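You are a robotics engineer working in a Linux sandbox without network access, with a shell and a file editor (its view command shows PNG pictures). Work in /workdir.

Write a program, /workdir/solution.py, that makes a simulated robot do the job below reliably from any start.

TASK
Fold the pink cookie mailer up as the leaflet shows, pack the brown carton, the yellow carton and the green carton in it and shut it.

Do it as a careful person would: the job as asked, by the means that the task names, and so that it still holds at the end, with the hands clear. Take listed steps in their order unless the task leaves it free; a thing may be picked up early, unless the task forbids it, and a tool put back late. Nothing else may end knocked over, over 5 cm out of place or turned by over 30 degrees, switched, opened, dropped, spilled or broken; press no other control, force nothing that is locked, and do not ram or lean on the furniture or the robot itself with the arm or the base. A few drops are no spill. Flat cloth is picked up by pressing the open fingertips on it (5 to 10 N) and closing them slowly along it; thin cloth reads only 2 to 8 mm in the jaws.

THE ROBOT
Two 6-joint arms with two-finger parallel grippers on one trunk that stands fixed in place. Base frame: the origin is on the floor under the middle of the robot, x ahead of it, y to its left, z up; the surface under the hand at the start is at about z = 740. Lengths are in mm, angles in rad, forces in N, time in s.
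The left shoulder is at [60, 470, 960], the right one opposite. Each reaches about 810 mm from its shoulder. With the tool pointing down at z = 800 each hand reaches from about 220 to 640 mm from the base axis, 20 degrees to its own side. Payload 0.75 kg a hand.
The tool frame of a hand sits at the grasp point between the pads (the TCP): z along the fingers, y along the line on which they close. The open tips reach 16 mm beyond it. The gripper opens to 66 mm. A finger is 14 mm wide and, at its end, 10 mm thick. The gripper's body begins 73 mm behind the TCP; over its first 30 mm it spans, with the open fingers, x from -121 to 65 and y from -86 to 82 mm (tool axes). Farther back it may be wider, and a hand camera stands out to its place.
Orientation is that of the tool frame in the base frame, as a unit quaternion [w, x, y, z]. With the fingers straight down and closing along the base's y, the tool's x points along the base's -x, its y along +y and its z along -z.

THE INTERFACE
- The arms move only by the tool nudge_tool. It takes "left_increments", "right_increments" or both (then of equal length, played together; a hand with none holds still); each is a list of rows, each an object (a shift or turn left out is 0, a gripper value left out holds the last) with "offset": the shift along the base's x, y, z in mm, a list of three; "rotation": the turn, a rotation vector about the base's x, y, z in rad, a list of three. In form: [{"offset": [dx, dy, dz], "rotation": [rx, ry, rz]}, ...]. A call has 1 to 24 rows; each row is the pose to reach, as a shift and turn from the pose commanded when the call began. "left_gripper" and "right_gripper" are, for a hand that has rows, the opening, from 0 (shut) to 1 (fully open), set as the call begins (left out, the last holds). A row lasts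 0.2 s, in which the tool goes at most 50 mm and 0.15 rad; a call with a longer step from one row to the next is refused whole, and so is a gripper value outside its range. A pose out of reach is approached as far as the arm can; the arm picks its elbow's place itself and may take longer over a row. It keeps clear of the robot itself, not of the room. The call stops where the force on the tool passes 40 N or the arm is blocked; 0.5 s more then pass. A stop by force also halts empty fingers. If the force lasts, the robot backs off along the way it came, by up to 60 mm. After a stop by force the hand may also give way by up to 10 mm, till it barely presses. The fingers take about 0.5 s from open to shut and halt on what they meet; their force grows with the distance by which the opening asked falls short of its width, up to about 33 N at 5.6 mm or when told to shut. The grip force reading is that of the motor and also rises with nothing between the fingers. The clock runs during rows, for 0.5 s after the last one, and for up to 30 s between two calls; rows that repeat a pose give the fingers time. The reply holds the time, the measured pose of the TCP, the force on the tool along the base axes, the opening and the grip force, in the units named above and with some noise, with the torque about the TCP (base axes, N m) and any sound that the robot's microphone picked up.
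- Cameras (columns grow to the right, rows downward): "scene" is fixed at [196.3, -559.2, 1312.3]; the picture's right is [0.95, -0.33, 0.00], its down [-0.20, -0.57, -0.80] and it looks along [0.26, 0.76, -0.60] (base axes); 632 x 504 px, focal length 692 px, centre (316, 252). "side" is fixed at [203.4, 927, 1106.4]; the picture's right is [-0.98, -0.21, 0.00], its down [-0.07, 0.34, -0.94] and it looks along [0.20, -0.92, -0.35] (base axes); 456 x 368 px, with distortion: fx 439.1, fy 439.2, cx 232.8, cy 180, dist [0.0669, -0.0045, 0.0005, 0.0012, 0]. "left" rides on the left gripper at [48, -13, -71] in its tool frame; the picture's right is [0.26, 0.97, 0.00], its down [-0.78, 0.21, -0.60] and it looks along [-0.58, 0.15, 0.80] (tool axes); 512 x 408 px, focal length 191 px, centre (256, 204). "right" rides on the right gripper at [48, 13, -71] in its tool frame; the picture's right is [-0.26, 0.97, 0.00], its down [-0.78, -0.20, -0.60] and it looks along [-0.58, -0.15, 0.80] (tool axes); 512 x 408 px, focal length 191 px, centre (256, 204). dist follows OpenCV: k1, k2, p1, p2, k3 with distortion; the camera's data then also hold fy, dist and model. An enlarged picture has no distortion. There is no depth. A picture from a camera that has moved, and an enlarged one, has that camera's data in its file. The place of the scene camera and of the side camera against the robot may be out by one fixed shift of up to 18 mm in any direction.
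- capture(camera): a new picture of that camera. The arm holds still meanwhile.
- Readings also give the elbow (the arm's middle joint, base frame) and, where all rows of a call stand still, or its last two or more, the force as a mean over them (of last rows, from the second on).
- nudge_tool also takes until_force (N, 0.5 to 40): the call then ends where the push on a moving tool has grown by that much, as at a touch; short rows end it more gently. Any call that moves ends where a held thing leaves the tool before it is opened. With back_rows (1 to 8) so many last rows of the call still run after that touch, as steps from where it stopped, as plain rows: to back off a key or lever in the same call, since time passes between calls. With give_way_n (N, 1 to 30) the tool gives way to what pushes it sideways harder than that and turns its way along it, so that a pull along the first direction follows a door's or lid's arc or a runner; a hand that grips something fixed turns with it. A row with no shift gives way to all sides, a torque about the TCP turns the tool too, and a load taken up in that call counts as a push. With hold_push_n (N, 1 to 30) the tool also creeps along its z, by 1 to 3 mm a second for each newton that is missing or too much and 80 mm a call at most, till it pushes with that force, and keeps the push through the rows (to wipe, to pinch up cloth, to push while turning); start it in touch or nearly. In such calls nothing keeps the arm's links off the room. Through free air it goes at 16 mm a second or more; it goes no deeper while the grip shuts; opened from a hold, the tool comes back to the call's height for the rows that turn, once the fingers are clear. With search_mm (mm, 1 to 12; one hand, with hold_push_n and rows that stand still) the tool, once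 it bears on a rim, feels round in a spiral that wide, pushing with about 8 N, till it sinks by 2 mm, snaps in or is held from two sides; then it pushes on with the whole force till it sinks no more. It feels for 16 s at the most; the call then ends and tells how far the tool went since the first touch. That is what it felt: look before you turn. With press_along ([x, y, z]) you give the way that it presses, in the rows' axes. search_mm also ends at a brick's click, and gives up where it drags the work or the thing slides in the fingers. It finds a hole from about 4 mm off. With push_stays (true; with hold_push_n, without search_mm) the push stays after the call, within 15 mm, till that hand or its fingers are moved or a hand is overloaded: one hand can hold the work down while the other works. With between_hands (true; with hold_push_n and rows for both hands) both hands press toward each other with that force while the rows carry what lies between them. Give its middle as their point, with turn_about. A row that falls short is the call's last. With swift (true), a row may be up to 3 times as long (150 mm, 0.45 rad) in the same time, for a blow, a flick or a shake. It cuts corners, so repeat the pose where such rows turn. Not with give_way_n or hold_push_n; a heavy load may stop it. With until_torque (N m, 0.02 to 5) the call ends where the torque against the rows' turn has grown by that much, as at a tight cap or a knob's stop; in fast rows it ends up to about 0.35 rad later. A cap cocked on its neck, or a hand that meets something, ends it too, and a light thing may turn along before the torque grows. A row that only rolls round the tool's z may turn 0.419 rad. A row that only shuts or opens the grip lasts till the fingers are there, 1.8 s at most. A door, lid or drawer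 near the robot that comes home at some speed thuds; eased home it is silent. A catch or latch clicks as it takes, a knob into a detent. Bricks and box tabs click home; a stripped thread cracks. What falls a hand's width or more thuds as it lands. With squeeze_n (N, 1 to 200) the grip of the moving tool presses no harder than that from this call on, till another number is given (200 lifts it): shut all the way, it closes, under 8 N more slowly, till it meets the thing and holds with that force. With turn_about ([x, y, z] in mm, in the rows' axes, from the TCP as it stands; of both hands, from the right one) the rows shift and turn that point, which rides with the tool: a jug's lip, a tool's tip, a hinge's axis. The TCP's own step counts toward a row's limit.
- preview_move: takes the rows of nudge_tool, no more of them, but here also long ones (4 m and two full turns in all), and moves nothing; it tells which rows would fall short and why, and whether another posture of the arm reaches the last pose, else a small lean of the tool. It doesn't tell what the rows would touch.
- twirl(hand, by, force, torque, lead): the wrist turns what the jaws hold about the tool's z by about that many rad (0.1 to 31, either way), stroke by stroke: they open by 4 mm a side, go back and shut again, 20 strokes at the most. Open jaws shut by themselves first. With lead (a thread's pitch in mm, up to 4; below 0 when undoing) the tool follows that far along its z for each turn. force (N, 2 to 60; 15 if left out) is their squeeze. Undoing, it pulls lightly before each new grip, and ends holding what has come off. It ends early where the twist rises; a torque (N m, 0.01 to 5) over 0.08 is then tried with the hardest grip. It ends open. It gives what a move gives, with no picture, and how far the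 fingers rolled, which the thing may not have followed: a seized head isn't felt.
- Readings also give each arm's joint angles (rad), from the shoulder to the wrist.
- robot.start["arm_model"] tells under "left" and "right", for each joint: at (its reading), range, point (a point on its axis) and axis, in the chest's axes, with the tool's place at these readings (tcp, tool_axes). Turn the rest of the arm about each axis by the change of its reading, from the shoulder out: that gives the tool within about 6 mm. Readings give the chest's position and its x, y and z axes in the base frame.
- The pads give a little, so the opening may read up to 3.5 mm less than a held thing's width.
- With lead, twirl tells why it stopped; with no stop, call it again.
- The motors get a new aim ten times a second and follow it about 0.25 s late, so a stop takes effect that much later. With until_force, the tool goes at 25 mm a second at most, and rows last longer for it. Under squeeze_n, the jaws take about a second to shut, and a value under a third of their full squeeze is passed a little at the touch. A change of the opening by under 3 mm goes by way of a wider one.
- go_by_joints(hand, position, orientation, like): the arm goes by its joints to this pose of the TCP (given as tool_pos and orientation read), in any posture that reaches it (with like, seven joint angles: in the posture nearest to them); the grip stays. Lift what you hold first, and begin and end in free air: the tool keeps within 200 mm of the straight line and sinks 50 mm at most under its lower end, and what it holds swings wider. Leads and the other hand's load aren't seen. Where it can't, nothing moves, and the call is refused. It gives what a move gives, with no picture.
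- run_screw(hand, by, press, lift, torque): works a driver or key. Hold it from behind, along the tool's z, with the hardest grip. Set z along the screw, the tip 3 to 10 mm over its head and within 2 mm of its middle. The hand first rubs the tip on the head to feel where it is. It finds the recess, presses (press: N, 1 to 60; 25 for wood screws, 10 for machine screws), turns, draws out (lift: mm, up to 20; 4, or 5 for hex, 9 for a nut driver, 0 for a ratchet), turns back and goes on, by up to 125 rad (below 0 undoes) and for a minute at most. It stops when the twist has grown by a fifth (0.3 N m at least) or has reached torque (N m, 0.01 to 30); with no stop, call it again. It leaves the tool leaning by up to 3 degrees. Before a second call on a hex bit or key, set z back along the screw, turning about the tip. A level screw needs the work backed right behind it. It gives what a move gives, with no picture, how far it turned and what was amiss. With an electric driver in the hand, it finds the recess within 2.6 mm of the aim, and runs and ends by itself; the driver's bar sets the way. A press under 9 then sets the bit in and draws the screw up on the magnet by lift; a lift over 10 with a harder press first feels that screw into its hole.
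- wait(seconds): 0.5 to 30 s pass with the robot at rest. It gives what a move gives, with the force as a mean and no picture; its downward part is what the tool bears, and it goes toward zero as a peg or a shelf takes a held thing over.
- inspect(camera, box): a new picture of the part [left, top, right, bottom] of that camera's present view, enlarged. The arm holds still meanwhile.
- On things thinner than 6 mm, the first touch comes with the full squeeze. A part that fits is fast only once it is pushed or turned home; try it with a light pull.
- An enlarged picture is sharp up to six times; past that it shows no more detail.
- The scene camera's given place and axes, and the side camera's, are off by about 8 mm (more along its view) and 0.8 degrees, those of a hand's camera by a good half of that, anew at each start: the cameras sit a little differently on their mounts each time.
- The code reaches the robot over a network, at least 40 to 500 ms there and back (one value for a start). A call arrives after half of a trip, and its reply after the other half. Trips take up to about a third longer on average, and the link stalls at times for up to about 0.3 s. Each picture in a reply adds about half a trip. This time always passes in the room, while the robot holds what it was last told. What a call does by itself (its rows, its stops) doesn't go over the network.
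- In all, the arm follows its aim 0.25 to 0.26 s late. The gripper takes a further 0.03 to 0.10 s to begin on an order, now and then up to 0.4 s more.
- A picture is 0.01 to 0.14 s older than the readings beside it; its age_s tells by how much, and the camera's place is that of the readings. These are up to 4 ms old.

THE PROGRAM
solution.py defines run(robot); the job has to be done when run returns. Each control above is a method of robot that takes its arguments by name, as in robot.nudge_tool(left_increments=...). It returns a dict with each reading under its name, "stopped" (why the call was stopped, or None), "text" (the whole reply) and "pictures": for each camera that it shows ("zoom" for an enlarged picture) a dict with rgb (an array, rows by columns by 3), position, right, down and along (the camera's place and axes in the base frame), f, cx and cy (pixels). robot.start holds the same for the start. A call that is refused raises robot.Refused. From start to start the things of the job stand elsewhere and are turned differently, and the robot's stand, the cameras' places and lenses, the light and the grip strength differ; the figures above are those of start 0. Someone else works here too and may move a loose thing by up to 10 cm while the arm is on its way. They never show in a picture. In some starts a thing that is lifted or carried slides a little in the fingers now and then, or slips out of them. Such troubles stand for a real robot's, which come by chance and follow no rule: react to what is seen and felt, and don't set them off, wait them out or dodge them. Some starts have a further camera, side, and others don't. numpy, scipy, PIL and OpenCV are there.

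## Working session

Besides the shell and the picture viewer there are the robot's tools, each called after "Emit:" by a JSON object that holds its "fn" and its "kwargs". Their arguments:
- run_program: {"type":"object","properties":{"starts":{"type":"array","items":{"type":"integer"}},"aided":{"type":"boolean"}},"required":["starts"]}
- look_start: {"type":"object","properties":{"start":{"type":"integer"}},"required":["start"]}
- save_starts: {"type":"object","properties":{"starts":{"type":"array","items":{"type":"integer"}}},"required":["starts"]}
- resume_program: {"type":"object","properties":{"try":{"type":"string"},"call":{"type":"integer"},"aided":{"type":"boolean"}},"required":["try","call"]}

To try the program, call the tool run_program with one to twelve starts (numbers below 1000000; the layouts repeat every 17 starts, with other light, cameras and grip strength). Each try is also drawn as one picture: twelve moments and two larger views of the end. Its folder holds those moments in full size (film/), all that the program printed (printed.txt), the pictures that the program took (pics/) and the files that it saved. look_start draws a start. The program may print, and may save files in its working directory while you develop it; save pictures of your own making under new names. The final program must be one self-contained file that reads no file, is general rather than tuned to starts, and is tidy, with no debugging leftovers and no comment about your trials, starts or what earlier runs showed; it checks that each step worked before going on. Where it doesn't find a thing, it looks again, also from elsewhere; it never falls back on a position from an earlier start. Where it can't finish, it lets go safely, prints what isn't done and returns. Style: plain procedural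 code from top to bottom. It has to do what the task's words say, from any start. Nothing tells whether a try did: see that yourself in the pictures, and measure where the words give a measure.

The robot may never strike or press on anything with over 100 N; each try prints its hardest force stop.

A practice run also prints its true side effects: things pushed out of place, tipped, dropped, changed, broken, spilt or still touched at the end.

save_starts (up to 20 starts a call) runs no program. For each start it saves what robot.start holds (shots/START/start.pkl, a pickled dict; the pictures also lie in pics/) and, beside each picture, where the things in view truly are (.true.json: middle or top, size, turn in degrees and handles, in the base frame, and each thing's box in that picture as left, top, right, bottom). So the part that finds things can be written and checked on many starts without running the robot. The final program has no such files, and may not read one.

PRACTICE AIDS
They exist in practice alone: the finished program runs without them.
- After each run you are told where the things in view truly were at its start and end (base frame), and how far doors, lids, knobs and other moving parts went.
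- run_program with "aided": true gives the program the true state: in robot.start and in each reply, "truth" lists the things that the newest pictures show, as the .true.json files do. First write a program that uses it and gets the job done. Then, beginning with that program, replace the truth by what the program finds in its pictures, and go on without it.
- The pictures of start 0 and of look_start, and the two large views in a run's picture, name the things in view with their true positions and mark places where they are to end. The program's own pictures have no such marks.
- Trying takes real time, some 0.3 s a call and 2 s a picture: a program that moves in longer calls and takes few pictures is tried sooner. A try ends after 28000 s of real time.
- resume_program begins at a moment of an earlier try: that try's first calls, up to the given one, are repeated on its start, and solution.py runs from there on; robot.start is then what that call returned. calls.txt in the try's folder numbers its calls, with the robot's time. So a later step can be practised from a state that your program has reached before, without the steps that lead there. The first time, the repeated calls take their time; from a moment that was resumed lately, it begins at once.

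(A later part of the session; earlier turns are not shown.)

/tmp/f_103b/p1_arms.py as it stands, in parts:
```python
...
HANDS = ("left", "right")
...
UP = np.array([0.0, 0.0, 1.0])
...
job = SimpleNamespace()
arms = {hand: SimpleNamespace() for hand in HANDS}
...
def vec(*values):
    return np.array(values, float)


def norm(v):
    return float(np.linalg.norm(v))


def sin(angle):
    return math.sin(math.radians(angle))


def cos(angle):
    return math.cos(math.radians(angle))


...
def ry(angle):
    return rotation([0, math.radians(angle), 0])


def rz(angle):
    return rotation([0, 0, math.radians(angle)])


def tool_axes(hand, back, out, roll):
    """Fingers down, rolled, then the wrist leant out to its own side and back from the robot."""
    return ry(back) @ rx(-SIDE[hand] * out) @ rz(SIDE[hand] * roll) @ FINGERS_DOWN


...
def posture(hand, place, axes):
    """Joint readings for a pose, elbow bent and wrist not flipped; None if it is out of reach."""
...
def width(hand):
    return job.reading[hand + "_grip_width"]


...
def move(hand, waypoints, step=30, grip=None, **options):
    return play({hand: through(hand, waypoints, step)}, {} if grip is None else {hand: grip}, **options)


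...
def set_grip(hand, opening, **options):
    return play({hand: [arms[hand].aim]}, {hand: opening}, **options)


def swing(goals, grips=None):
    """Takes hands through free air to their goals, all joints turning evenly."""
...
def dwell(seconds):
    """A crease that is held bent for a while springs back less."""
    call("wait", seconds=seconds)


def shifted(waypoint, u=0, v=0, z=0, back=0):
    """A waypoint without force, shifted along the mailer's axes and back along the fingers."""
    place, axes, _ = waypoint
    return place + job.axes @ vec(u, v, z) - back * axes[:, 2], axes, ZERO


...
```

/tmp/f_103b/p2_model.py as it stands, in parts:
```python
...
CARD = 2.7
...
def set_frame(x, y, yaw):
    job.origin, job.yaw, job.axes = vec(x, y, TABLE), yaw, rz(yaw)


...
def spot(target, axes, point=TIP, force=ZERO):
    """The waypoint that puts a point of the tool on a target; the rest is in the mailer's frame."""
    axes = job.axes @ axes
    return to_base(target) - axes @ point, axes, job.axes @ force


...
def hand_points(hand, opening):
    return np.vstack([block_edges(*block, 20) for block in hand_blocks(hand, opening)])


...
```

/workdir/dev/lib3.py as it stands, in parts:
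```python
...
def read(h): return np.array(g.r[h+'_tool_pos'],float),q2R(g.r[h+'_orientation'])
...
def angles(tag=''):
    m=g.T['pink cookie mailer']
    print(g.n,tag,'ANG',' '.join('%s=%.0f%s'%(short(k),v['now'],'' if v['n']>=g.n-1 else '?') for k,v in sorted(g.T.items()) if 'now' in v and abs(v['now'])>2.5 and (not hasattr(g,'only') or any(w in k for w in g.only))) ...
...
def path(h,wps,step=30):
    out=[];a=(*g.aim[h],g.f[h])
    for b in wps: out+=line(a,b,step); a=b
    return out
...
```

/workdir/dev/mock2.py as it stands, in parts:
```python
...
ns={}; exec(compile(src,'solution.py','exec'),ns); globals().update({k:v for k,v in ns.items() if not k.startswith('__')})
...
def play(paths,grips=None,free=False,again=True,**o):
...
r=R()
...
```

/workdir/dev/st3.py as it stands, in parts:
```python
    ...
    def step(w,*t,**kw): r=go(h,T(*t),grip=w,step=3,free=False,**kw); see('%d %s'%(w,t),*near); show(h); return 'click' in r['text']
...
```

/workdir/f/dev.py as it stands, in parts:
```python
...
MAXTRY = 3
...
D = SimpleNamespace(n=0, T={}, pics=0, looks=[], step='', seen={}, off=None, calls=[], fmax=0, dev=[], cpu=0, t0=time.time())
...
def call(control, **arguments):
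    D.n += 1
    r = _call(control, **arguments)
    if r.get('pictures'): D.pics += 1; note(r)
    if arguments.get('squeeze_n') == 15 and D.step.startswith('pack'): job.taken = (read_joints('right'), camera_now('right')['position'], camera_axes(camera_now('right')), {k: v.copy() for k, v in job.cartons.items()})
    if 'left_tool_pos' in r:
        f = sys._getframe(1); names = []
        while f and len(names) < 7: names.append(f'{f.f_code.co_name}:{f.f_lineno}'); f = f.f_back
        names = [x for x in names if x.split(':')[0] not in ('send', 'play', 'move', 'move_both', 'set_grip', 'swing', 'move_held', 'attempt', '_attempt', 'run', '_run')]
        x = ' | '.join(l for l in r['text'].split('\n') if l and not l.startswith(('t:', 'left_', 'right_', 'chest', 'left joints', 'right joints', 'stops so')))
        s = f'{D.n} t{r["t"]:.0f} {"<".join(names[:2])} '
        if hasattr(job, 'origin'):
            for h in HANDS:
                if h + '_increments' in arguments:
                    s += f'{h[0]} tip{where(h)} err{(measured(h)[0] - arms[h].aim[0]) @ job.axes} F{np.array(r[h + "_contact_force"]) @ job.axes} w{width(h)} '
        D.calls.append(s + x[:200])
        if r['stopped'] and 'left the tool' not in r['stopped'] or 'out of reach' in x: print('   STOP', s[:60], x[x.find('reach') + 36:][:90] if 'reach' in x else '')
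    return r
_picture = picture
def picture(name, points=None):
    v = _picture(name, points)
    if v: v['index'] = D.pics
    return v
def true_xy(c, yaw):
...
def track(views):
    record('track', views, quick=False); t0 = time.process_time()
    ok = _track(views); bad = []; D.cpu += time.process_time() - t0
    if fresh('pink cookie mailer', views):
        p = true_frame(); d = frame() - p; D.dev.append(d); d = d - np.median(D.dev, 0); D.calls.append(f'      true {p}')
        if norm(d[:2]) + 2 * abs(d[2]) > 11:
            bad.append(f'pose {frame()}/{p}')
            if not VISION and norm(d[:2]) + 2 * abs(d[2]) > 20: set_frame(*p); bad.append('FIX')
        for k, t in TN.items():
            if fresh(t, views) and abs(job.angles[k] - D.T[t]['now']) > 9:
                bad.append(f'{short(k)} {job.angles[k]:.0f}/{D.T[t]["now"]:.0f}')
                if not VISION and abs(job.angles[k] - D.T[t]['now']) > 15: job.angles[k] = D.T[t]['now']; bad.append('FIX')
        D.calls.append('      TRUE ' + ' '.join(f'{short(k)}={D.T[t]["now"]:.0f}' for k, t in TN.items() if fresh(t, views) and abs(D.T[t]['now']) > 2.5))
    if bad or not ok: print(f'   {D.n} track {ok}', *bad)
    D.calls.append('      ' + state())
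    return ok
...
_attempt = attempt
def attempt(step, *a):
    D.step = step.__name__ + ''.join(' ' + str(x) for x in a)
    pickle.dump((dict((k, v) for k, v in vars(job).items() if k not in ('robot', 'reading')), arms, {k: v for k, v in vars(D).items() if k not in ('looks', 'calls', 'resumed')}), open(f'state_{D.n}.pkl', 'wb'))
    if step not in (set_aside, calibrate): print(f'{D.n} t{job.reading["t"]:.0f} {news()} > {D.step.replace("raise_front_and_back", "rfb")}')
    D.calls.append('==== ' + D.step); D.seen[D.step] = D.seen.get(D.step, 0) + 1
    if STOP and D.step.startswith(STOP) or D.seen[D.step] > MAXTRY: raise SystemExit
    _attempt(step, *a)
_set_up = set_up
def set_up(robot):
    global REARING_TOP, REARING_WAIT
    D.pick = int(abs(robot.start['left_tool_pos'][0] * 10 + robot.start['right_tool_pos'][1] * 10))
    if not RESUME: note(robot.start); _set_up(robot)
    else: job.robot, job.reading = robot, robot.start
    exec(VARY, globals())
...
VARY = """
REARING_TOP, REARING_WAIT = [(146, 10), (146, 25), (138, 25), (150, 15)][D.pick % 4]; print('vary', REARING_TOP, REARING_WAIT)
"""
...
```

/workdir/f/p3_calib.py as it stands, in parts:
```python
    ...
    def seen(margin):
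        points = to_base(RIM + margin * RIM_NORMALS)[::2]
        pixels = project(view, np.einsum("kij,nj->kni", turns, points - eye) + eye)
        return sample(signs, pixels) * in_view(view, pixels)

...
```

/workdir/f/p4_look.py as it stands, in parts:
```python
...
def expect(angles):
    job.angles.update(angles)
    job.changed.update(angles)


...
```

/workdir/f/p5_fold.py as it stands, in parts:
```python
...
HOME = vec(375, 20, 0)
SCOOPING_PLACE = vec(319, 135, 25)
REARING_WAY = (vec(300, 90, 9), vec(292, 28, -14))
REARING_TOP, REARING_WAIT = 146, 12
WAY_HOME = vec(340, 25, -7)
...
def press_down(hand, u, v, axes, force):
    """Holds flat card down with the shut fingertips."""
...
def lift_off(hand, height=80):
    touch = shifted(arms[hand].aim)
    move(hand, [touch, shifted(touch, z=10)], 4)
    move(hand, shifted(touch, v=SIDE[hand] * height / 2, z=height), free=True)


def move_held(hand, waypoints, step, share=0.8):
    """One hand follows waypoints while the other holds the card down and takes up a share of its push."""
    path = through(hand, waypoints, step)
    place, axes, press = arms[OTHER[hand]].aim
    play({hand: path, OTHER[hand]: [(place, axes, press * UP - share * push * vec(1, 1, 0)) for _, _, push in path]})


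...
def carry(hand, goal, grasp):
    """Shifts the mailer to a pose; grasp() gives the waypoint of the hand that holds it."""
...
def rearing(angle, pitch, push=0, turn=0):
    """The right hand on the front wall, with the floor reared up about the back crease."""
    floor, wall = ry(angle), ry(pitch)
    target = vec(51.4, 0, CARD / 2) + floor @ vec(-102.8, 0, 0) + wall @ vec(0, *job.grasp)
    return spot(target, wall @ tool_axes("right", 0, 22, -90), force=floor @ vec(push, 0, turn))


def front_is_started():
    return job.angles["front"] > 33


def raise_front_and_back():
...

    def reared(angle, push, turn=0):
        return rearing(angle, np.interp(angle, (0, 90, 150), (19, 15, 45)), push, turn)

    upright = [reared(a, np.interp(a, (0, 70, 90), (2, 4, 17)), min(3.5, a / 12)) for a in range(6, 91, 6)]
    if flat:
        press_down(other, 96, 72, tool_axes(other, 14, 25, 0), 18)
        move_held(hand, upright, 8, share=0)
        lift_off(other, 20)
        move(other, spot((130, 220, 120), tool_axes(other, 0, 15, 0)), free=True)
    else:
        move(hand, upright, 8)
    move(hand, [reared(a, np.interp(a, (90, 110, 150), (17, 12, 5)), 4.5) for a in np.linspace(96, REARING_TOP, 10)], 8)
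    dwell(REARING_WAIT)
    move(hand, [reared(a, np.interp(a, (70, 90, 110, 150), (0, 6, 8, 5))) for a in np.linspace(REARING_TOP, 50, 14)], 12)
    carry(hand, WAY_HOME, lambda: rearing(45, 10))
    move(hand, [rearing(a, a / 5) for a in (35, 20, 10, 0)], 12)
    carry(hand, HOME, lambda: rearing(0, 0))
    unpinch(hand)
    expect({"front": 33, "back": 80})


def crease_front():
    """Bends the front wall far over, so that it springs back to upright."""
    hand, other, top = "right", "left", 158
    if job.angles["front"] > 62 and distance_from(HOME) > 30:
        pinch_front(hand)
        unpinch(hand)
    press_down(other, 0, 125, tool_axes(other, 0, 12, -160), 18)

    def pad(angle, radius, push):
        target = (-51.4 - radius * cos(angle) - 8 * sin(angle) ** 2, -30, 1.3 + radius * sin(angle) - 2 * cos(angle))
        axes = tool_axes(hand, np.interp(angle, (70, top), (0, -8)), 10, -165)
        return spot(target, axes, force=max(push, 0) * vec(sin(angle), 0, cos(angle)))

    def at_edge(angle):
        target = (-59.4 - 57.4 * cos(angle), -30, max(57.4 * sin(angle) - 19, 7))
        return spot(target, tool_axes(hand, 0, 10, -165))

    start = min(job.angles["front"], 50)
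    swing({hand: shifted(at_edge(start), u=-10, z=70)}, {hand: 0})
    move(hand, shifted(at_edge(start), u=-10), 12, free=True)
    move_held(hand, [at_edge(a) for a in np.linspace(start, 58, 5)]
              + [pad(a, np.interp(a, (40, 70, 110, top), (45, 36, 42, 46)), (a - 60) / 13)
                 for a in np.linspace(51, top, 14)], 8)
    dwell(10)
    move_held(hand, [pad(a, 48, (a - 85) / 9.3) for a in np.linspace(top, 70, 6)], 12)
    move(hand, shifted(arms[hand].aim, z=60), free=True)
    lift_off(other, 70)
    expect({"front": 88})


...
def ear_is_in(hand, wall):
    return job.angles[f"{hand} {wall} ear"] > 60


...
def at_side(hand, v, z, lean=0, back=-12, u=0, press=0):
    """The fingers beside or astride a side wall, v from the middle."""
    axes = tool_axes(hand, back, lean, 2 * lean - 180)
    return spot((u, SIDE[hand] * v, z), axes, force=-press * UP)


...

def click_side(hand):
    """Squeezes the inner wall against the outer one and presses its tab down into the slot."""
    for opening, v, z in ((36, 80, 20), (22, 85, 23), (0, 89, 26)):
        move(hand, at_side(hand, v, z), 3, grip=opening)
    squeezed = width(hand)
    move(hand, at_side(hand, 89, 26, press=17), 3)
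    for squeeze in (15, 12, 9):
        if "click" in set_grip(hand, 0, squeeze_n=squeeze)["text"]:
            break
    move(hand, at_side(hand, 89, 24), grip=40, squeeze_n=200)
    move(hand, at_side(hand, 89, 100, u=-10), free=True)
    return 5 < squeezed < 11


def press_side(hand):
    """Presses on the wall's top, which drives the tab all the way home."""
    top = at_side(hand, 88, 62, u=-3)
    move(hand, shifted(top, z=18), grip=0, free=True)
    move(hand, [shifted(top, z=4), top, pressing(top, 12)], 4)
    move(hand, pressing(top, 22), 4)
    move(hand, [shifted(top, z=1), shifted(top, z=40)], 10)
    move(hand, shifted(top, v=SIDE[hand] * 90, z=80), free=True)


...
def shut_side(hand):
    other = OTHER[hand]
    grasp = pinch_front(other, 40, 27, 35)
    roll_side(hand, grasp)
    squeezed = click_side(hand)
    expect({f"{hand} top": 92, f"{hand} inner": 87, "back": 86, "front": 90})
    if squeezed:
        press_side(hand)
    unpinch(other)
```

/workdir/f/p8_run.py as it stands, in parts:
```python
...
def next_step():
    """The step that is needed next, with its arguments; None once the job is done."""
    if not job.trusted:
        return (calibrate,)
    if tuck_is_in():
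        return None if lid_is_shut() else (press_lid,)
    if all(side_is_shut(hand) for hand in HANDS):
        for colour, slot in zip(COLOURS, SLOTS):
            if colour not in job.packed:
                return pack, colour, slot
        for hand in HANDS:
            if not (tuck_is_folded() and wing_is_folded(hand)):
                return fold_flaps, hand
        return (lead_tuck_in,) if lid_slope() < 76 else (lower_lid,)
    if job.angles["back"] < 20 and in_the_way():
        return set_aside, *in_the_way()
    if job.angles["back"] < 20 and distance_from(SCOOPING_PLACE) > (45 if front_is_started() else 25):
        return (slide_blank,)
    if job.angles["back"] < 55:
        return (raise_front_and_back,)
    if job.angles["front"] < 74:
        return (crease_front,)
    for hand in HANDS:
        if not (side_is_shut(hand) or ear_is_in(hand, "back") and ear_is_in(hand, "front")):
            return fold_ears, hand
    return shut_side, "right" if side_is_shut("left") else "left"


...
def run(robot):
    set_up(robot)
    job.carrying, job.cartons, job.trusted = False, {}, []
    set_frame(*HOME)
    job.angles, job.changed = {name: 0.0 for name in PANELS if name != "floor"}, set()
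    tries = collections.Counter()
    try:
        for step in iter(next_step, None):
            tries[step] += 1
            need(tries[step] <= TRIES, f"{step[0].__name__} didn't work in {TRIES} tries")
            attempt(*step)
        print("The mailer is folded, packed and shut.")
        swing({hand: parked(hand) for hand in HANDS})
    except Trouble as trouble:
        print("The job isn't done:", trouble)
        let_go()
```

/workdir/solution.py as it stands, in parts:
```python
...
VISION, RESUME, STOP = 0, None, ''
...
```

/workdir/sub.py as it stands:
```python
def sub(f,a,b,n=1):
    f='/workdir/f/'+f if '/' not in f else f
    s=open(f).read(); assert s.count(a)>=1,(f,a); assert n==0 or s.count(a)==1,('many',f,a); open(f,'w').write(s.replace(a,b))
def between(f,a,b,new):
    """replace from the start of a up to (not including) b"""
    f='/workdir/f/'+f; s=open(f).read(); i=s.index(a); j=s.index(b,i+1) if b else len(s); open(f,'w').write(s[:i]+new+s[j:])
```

```bash
cd /workdir && python3 - <<'E'
from sub import *
sub('p5_fold.py','def crease_front():','''def crease_back():
    """Bends the back wall far over, so that it springs back to upright; leaning, its ears would jam the sides."""
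    hand, other = "right", "left"
    start, top = job.angles["back"], job.back_bend
    job.back_bend = min(top + 10, 176)

    def finger(angle, gap=0, push=0):
        along, outward = vec(cos(angle), 0, sin(angle)), vec(sin(angle), 0, -cos(angle))
        axes = ry(np.interp(angle, (70, 130), (18, 0))) @ rz(33) @ tool_axes(hand, 0, 53, -90)
        target = vec(51.4, 0, CARD / 2) + 46 * along + (10.5 + gap) * outward
        return spot(target, axes, vec(0, 0, 7), -push * (outward + 0.3 * along))

    press_down(other, 10, 183, tool_axes(other, 0, 25, 90), 18)
    swing({hand: shifted(finger(start, 25), v=-170, z=110)}, {hand: 0})
    move(hand, [shifted(finger(start, 25), v=-60, z=35), finger(start, 25), finger(start, 4)], 20, free=True)
    move_held(hand, [finger(a, 0, (a - start) / 11) for a in np.linspace(start, top, 12)], 7)
    dwell(6)
    move_held(hand, [finger(a, 0, (a - 90) / 11) for a in np.linspace(top, 90, 6)], 12)
    move(hand, [finger(80, 20), shifted(finger(80, 25), v=-60, z=35), shifted(finger(80, 25), v=-170, z=110)], 20)
    lift_off(other, 70)
    expect({"back": 87})


def crease_front():''')
sub('p8_run.py','''    if job.angles["front"] < 74:''','''    if job.angles["back"] < 83 and not any(ear_is_in(hand, wall) for hand in HANDS for wall in ("front", "back")):
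        return (crease_back,)
    if job.angles["front"] < 74:''')
sub('p8_run.py','''    set_frame(*HOME)
''','''    job.back_bend = BACK_BEND
    set_frame(*HOME)
''')
sub('p5_fold.py','REARING_TOP, REARING_WAIT = 146, 12','REARING_TOP, REARING_WAIT, BACK_BEND = 140, 3, 160')
sub('p5_fold.py','expect({"front": 33, "back": 80})','expect({"front": 37, "back": 70})')
E
python3 dev/mock2.py 12 crease_front 2>&1 | cut -c1-210 | tail -12
```

```text
254 crease_back () 
   fr crease_back:1562 r:plate-leaflet -35@10/13 r:rail-Rwing -12@12/13 r:rail-leaflet -10@8/13 r:rail-lid -10@12/13
   REACH crease_back:1562 right 2 13 [0.4, 1.15, 0.71, 1.04, 1.73, -1.69]
      crease_back:1563 r:wrist-Rwing -27@18/23 r:body-lid -22@10/23 r:d405-tuck -22@4/23 r:body-Rwing -16@12/23
   REACH crease_back:1563 right 0 23 [0.6, 1.43, 0.37, 1.08, 1.59, -1.54]
      crease_back:1565 r:wrist-Rwing -27@3/11 r:body-lid -23@6/11 r:d405-tuck -21@10/11 r:body-Rwing -17@6/11
   REACH crease_back:1565 right 6 11 [0.66, 1.15, 0.84, 1.01, 1.3, -1.83]
      crease_back:1566 r:rail-leaflet -19@1/13 r:d405-tuck -15@0/13 r:rail-Rwing -13@3/13 r:rail-lid -12@0/13
   REACH crease_back:1566 right 0 13 [0.61, 1.53, 0.14, 1.05, 1.61, -1.47]
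   SW look:1179 r:tip-Rwing 6@7/21
297 crease_front () 
mock time 297 s, calls 158, pics 41
```

```bash
cd /workdir && cat > /tmp/s.py <<'E'
import sys; sys.path.insert(0,'/workdir/dev'); sys.argv=['x']
from mock2 import *
ns['set_up'](r); job.grasp=vec(-62,27)
for place in ((292,28,-14),(292,15,-14),(292,28,-22),(300,10,-22)):
  set_frame(*place)
  for a in (140,165):
    out=[]
    for p in (30,40,45,50,55,60):
        w=rearing(a,p); q=posture('right',*w[:2]); X=hand_points('right',0)@w[1].T+w[0]
        out.append('%d:%s z%.0f x%.0f'%(p,'--' if q is None else '%.2f/%.2f'%(q[1],q[2]),np.sort(X[:,2])[60]-740,X[X[:,1]>-10][:,0].max() if (X[:,1]>-10).any() else 0))
    print(place,a,' | '.join(out))
E
python3 /tmp/s.py; grep "raise_front_and_back:15[34]\|dwell" runs/104_start9/trace.txt | sed -e 's/raise_front_and_back//g' | cut -c1-150 | head -12
```

```text
(292, 28, -14) 140 30:0.79/1.21 z122 x485 | 40:0.91/1.06 z113 x0 | 45:0.97/0.98 z105 x0 | 50:1.04/0.90 z98 x0 | 55:1.11/0.80 z93 x0 | 60:-- z87 x0
(292, 28, -14) 165 30:0.91/1.13 z83 x0 | 40:1.04/0.94 z73 x0 | 45:1.12/0.84 z66 x0 | 50:-- z59 x0 | 55:-- z53 x0 | 60:-- z47 x0
(292, 15, -14) 140 30:0.77/1.26 z122 x0 | 40:0.88/1.11 z113 x0 | 45:0.95/1.04 z105 x0 | 50:1.01/0.96 z98 x0 | 55:1.08/0.87 z93 x0 | 60:1.16/0.78 z87 x0
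(292, 15, -14) 165 30:0.88/1.18 z83 x0 | 40:1.01/1.00 z73 x0 | 45:1.08/0.90 z66 x0 | 50:1.16/0.79 z59 x0 | 55:-- z53 x0 | 60:-- z47 x0
(292, 28, -22) 140 30:0.67/1.45 z122 x0 | 40:0.76/1.35 z113 x0 | 45:0.82/1.30 z105 x0 | 50:0.87/1.24 z98 x0 | 55:0.93/1.19 z93 x0 | 60:0.98/1.13 z87 x0
(292, 28, -22) 165 30:0.78/1.39 z83 x0 | 40:0.88/1.27 z73 x0 | 45:0.94/1.21 z66 x0 | 50:1.00/1.14 z59 x0 | 55:1.06/1.07 z53 x0 | 60:1.12/0.99 z47 x0
(300, 10, -22) 140 30:0.66/1.47 z122 x0 | 40:0.76/1.36 z113 x0 | 45:0.81/1.31 z105 x0 | 50:0.87/1.25 z98 x0 | 55:0.92/1.20 z93 x0 | 60:0.98/1.14 z87 x0
(300, 10, -22) 165 30:0.77/1.41 z83 x0 | 40:0.88/1.28 z73 x0 | 45:0.93/1.21 z66 x0 | 50:0.99/1.14 z59 x0 | 55:1.06/1.07 z53 x0 | 60:1.12/0.99 z47 x0
206 t399 press_down:1339<:1532 l tip[91.2 64.5 53.7] err[ 0.7  1.5 -0.3] F[-5.3  3.7 -0.2] w0.0 
209 t402 press_down:1341<:1532 l tip[92.5 64.3 16.5] err[ 2.2  1.3 -0.5] F[-5.5  2.   1.9] w0.0 
210 t404 press_down:1342<:1532 l tip[89.9 63.3  4.3] err[-0.5  0.3 -4.7] F[ 4.8 -2.8 15.2] w0.0 
211 t410 :1533 l tip[89.5 63.9  3.9] err[-0.9  0.9 -5.1] F[ 6.3 -4.1 14.3] w0.0 r tip[ 24.8 -61.4 120.3] err[-32.2  -1.8  -6.1] F[-6.5 -4.6  5.1] w2.8
212 t411 :1533 l tip[89.9 63.8  3.8] err[-0.5  0.9 -5.2] F[ 6.2 -3.3 13.4] w0.0 r tip[ 54.6 -60.6 126.4] err[-2.3 -1.   0.1] F[-6.2 -3.9 15. ] w2.9 
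213 t414 lift_off:1347<:1534 l tip[90.9 63.  16.5] err[ 0.5  0.  -2.6] F[ 7.8 -2.7 -5.1] w0.0 
214 t414 lift_off:1348<:1534 l tip[91.9 72.9 27.3] err[ 1.5 -0.  -1.7] F[ 7.8 -3.1 -3.6] w0.0 
215 t416 :1535 l tip[131.7 218.8 120.5] err[ 1.5 -0.9  0.4] F[ 5.  -1.  -1.5] w0.0 
216 t421 :1538 r tip[156.4 -60.2  73.9] err[-0.  -0.7  4.7] F[-2.3 -6.9 12.4] w2.8 
217 t437 dwell:385<:1539 
218 t442 :1540 r tip[  8.8 -58.4 124.5] err[16.9  0.9 22.4] F[0.7 0.7 4.6] w2.5 
219 t443 :1540 r tip[-11.6 -58.4 107.1] err[-3.3  1.   5. ] F[-1.2  1.2  7.1] w2.5 
```

```bash
cd /workdir && python3 - <<'E'
from sub import *
between('p5_fold.py','def crease_back():','def crease_front():','')
sub('p8_run.py','''    if job.angles["back"] < 83 and not any(ear_is_in(hand, wall) for hand in HANDS for wall in ("front", "back")):
        return (crease_back,)
''','')
sub('p8_run.py','''    job.back_bend = BACK_BEND
''','')
sub('p5_fold.py','REARING_TOP, REARING_WAIT, BACK_BEND = 140, 3, 160','BACK_BEND = 165')
sub('p5_fold.py','REARING_WAY = (vec(300, 90, 9), vec(292, 28, -14))','REARING_WAY = (vec(302, 90, 9), vec(298, 20, -19))')
sub('p5_fold.py','''def front_is_started():''','''def reared(angle, push, turn=0):
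    return rearing(angle, np.interp(angle, (0, 90, 130, 170), (19, 15, 33, 55)), push, turn)


def overbend_back():
    """The left hand presses the reared floor far down, so that the back wall will spring back to upright."""
    def on_floor(angle, press, gap=0):
        outward = ry(angle) @ -UP
        target = vec(51.4, 45, CARD / 2) + ry(angle) @ vec(-42, 0, 0) + (10.5 + gap) * outward
        return spot(target, tool_axes("left", -14, 20, -160), vec(0, 0, 7), -press * outward)

    def both(angles):
        play({"left": [on_floor(a, np.interp(a, (130, 155), (3, 14))) for a in angles],
              "right": [reared(a, np.interp(a, (130, 160), (8, 3)), 2) for a in angles]})

    clear = shifted(on_floor(130, 0, 25), u=-30, v=130, z=90)
    swing({"left": clear})
    move("left", [shifted(on_floor(130, 0, 25), u=-10, z=30), on_floor(130, 0, 8)], 25, free=True)
    move("left", on_floor(130, 3), 4)
    both(np.linspace(130, BACK_BEND, 12))
    dwell(6)
    both(np.linspace(BACK_BEND, 130, 7))
    move("left", [on_floor(130, 0, 25), clear], 25)


def front_is_started():''')
sub('p5_fold.py','''    def reared(angle, push, turn=0):
        return rearing(angle, np.interp(angle, (0, 90, 150), (19, 15, 45)), push, turn)

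''','')
sub('p5_fold.py','''        move(other, spot((130, 220, 120), tool_axes(other, 0, 15, 0)), free=True)
''','''        move(other, spot((110, 230, 150), tool_axes(other, 0, 15, 0)), free=True)
''')
between('p5_fold.py','    move(hand, [reared(a, np.interp(a, (90, 110, 150), (17','    carry(hand, WAY_HOME','''    move(hand, [reared(a, np.interp(a, (90, 110, 130), (17, 12, 8)), 4) for a in np.linspace(96, 130, 7)], 8)
    overbend_back()
    move(hand, [reared(a, np.interp(a, (80, 100, 130), (0, 6, 7))) for a in np.linspace(130, 50, 12)], 12)
''')
sub('p5_fold.py','expect({"front": 37, "back": 70})','expect({"front": 37, "back": 84})')
between('p5_fold.py','def click_side','def press_side','''def click_side(hand):
    """Squeezes the inner wall against the outer one and strokes its tab down into the slot; tells if it holds."""
    for _ in range(3):
        for opening, v, z in ((36, 80, 20), (22, 85, 23), (0, 89, 26)):
            move(hand, at_side(hand, v, z), 3, grip=opening, squeeze_n=200)
        move(hand, at_side(hand, 89, 26, press=15), 3)
        for squeeze, z in STROKES:
            set_grip(hand, 0, squeeze_n=squeeze)
            move(hand, at_side(hand, 89, z, press=15), 2)
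        move(hand, at_side(hand, 86, 16), grip=34, squeeze_n=200)
        move(hand, at_side(hand, 88, 16), grip=0, squeeze_n=3)
        holds = 5 < width(hand) < 12.5
        if holds:
            break
    move(hand, at_side(hand, 88, 24), grip=40, squeeze_n=200)
    move(hand, at_side(hand, 89, 100, u=-10), free=True)
    return holds


''')
sub('p5_fold.py','BACK_BEND = 165','BACK_BEND = 165\nSTROKES = ((15, 24), (11, 21), (7, 17))')
sub('p5_fold.py','''    squeezed = click_side(hand)
''','''    holds = click_side(hand)
''')
sub('p5_fold.py','''    if squeezed:
''','''    if holds:
''')
p='/workdir/f/dev.py'; s=open(p).read()
s=s.replace("""REARING_TOP, REARING_WAIT = [(146, 10), (146, 25), (138, 25), (150, 15)][D.pick % 4]; print('vary', REARING_TOP, REARING_WAIT)""","""BACK_BEND = [165, 170, 160, 165][D.pick % 4]; print('vary', BACK_BEND)""").replace("    global REARING_TOP, REARING_WAIT\n","")
s=s.replace("""        D.calls.append(s + x[:200])
""","""        D.calls.append(s + x[:200])
        if not VISION and names[0].split(':')[0] in ('click_side', 'press_side', 'roll_side') and D.step.startswith('shut_side'):
            h = D.step.split()[1]; w = width(h); n0 = D.pics
            if h + '_increments' in arguments and (names[0][0] != 'r' and arms[h].aim[0][2] < 830 or arms[h].aim[0][2] < 780 and w > 45):
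                picture(h); g = lambda k: f'{D.T[k]["now"]:.0f}' if k in D.T and D.T[k]['n'] > n0 else '?'
                D.click = getattr(D, 'click', '') + f' {w:.0f}:{g(h + " wall top")}/{g(h + " inner wall")}' + '!' * ('click' in r['text']) + (f'(b{g("back wall")} f{g("front wall")})' if names[0][0] == 'r' else '')
                D.calls.append('      ' + D.click[-30:])
""")
s=s.replace("    _attempt(step, *a)\n","    _attempt(step, *a)\n    if getattr(D, 'click', ''): print('  ', D.click); D.click = ''\n")
s=s.replace("D.seen[D.step] > MAXTRY:","D.seen[D.step] > (1 if step is shut_side else MAXTRY):")
s=s.replace("if norm(d[:2]) + 2 * abs(d[2]) > 11:","if norm(d[:2]) + 2 * abs(d[2]) > 12:")
open(p,'w').write(s)
E
./mk.sh 0; python3 dev/mock2.py 12 fold_ears 2>&1 | cut -c1-210 | tail -14
```

```text
0 calibrate () 
13 set_aside ('green', 'yellow', 'brown') 
45 set_aside ('yellow', 'brown') 
81 set_aside ('brown',) 
110 slide_blank () {'brown': [500.0, -250.0, 0.0], 'yellow': [380.0, -250.0, 0.0], 'green': [290.0, -250.0, 0.0]}
136 raise_front_and_back () 
      carry:1371<raise_front_and_back:1547 r:rail-stand 9@7/8
      raise_front_and_back:1565 r:rail-stand 7@8/9
271 crease_front () 
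      crease_front:1591 l:plate-r:rail 12@17/20
      crease_front:1595 l:plate-r:rail 11@1/11
305 fold_ears ('left',) 
mock time 305 s, calls 162, pics 41
```

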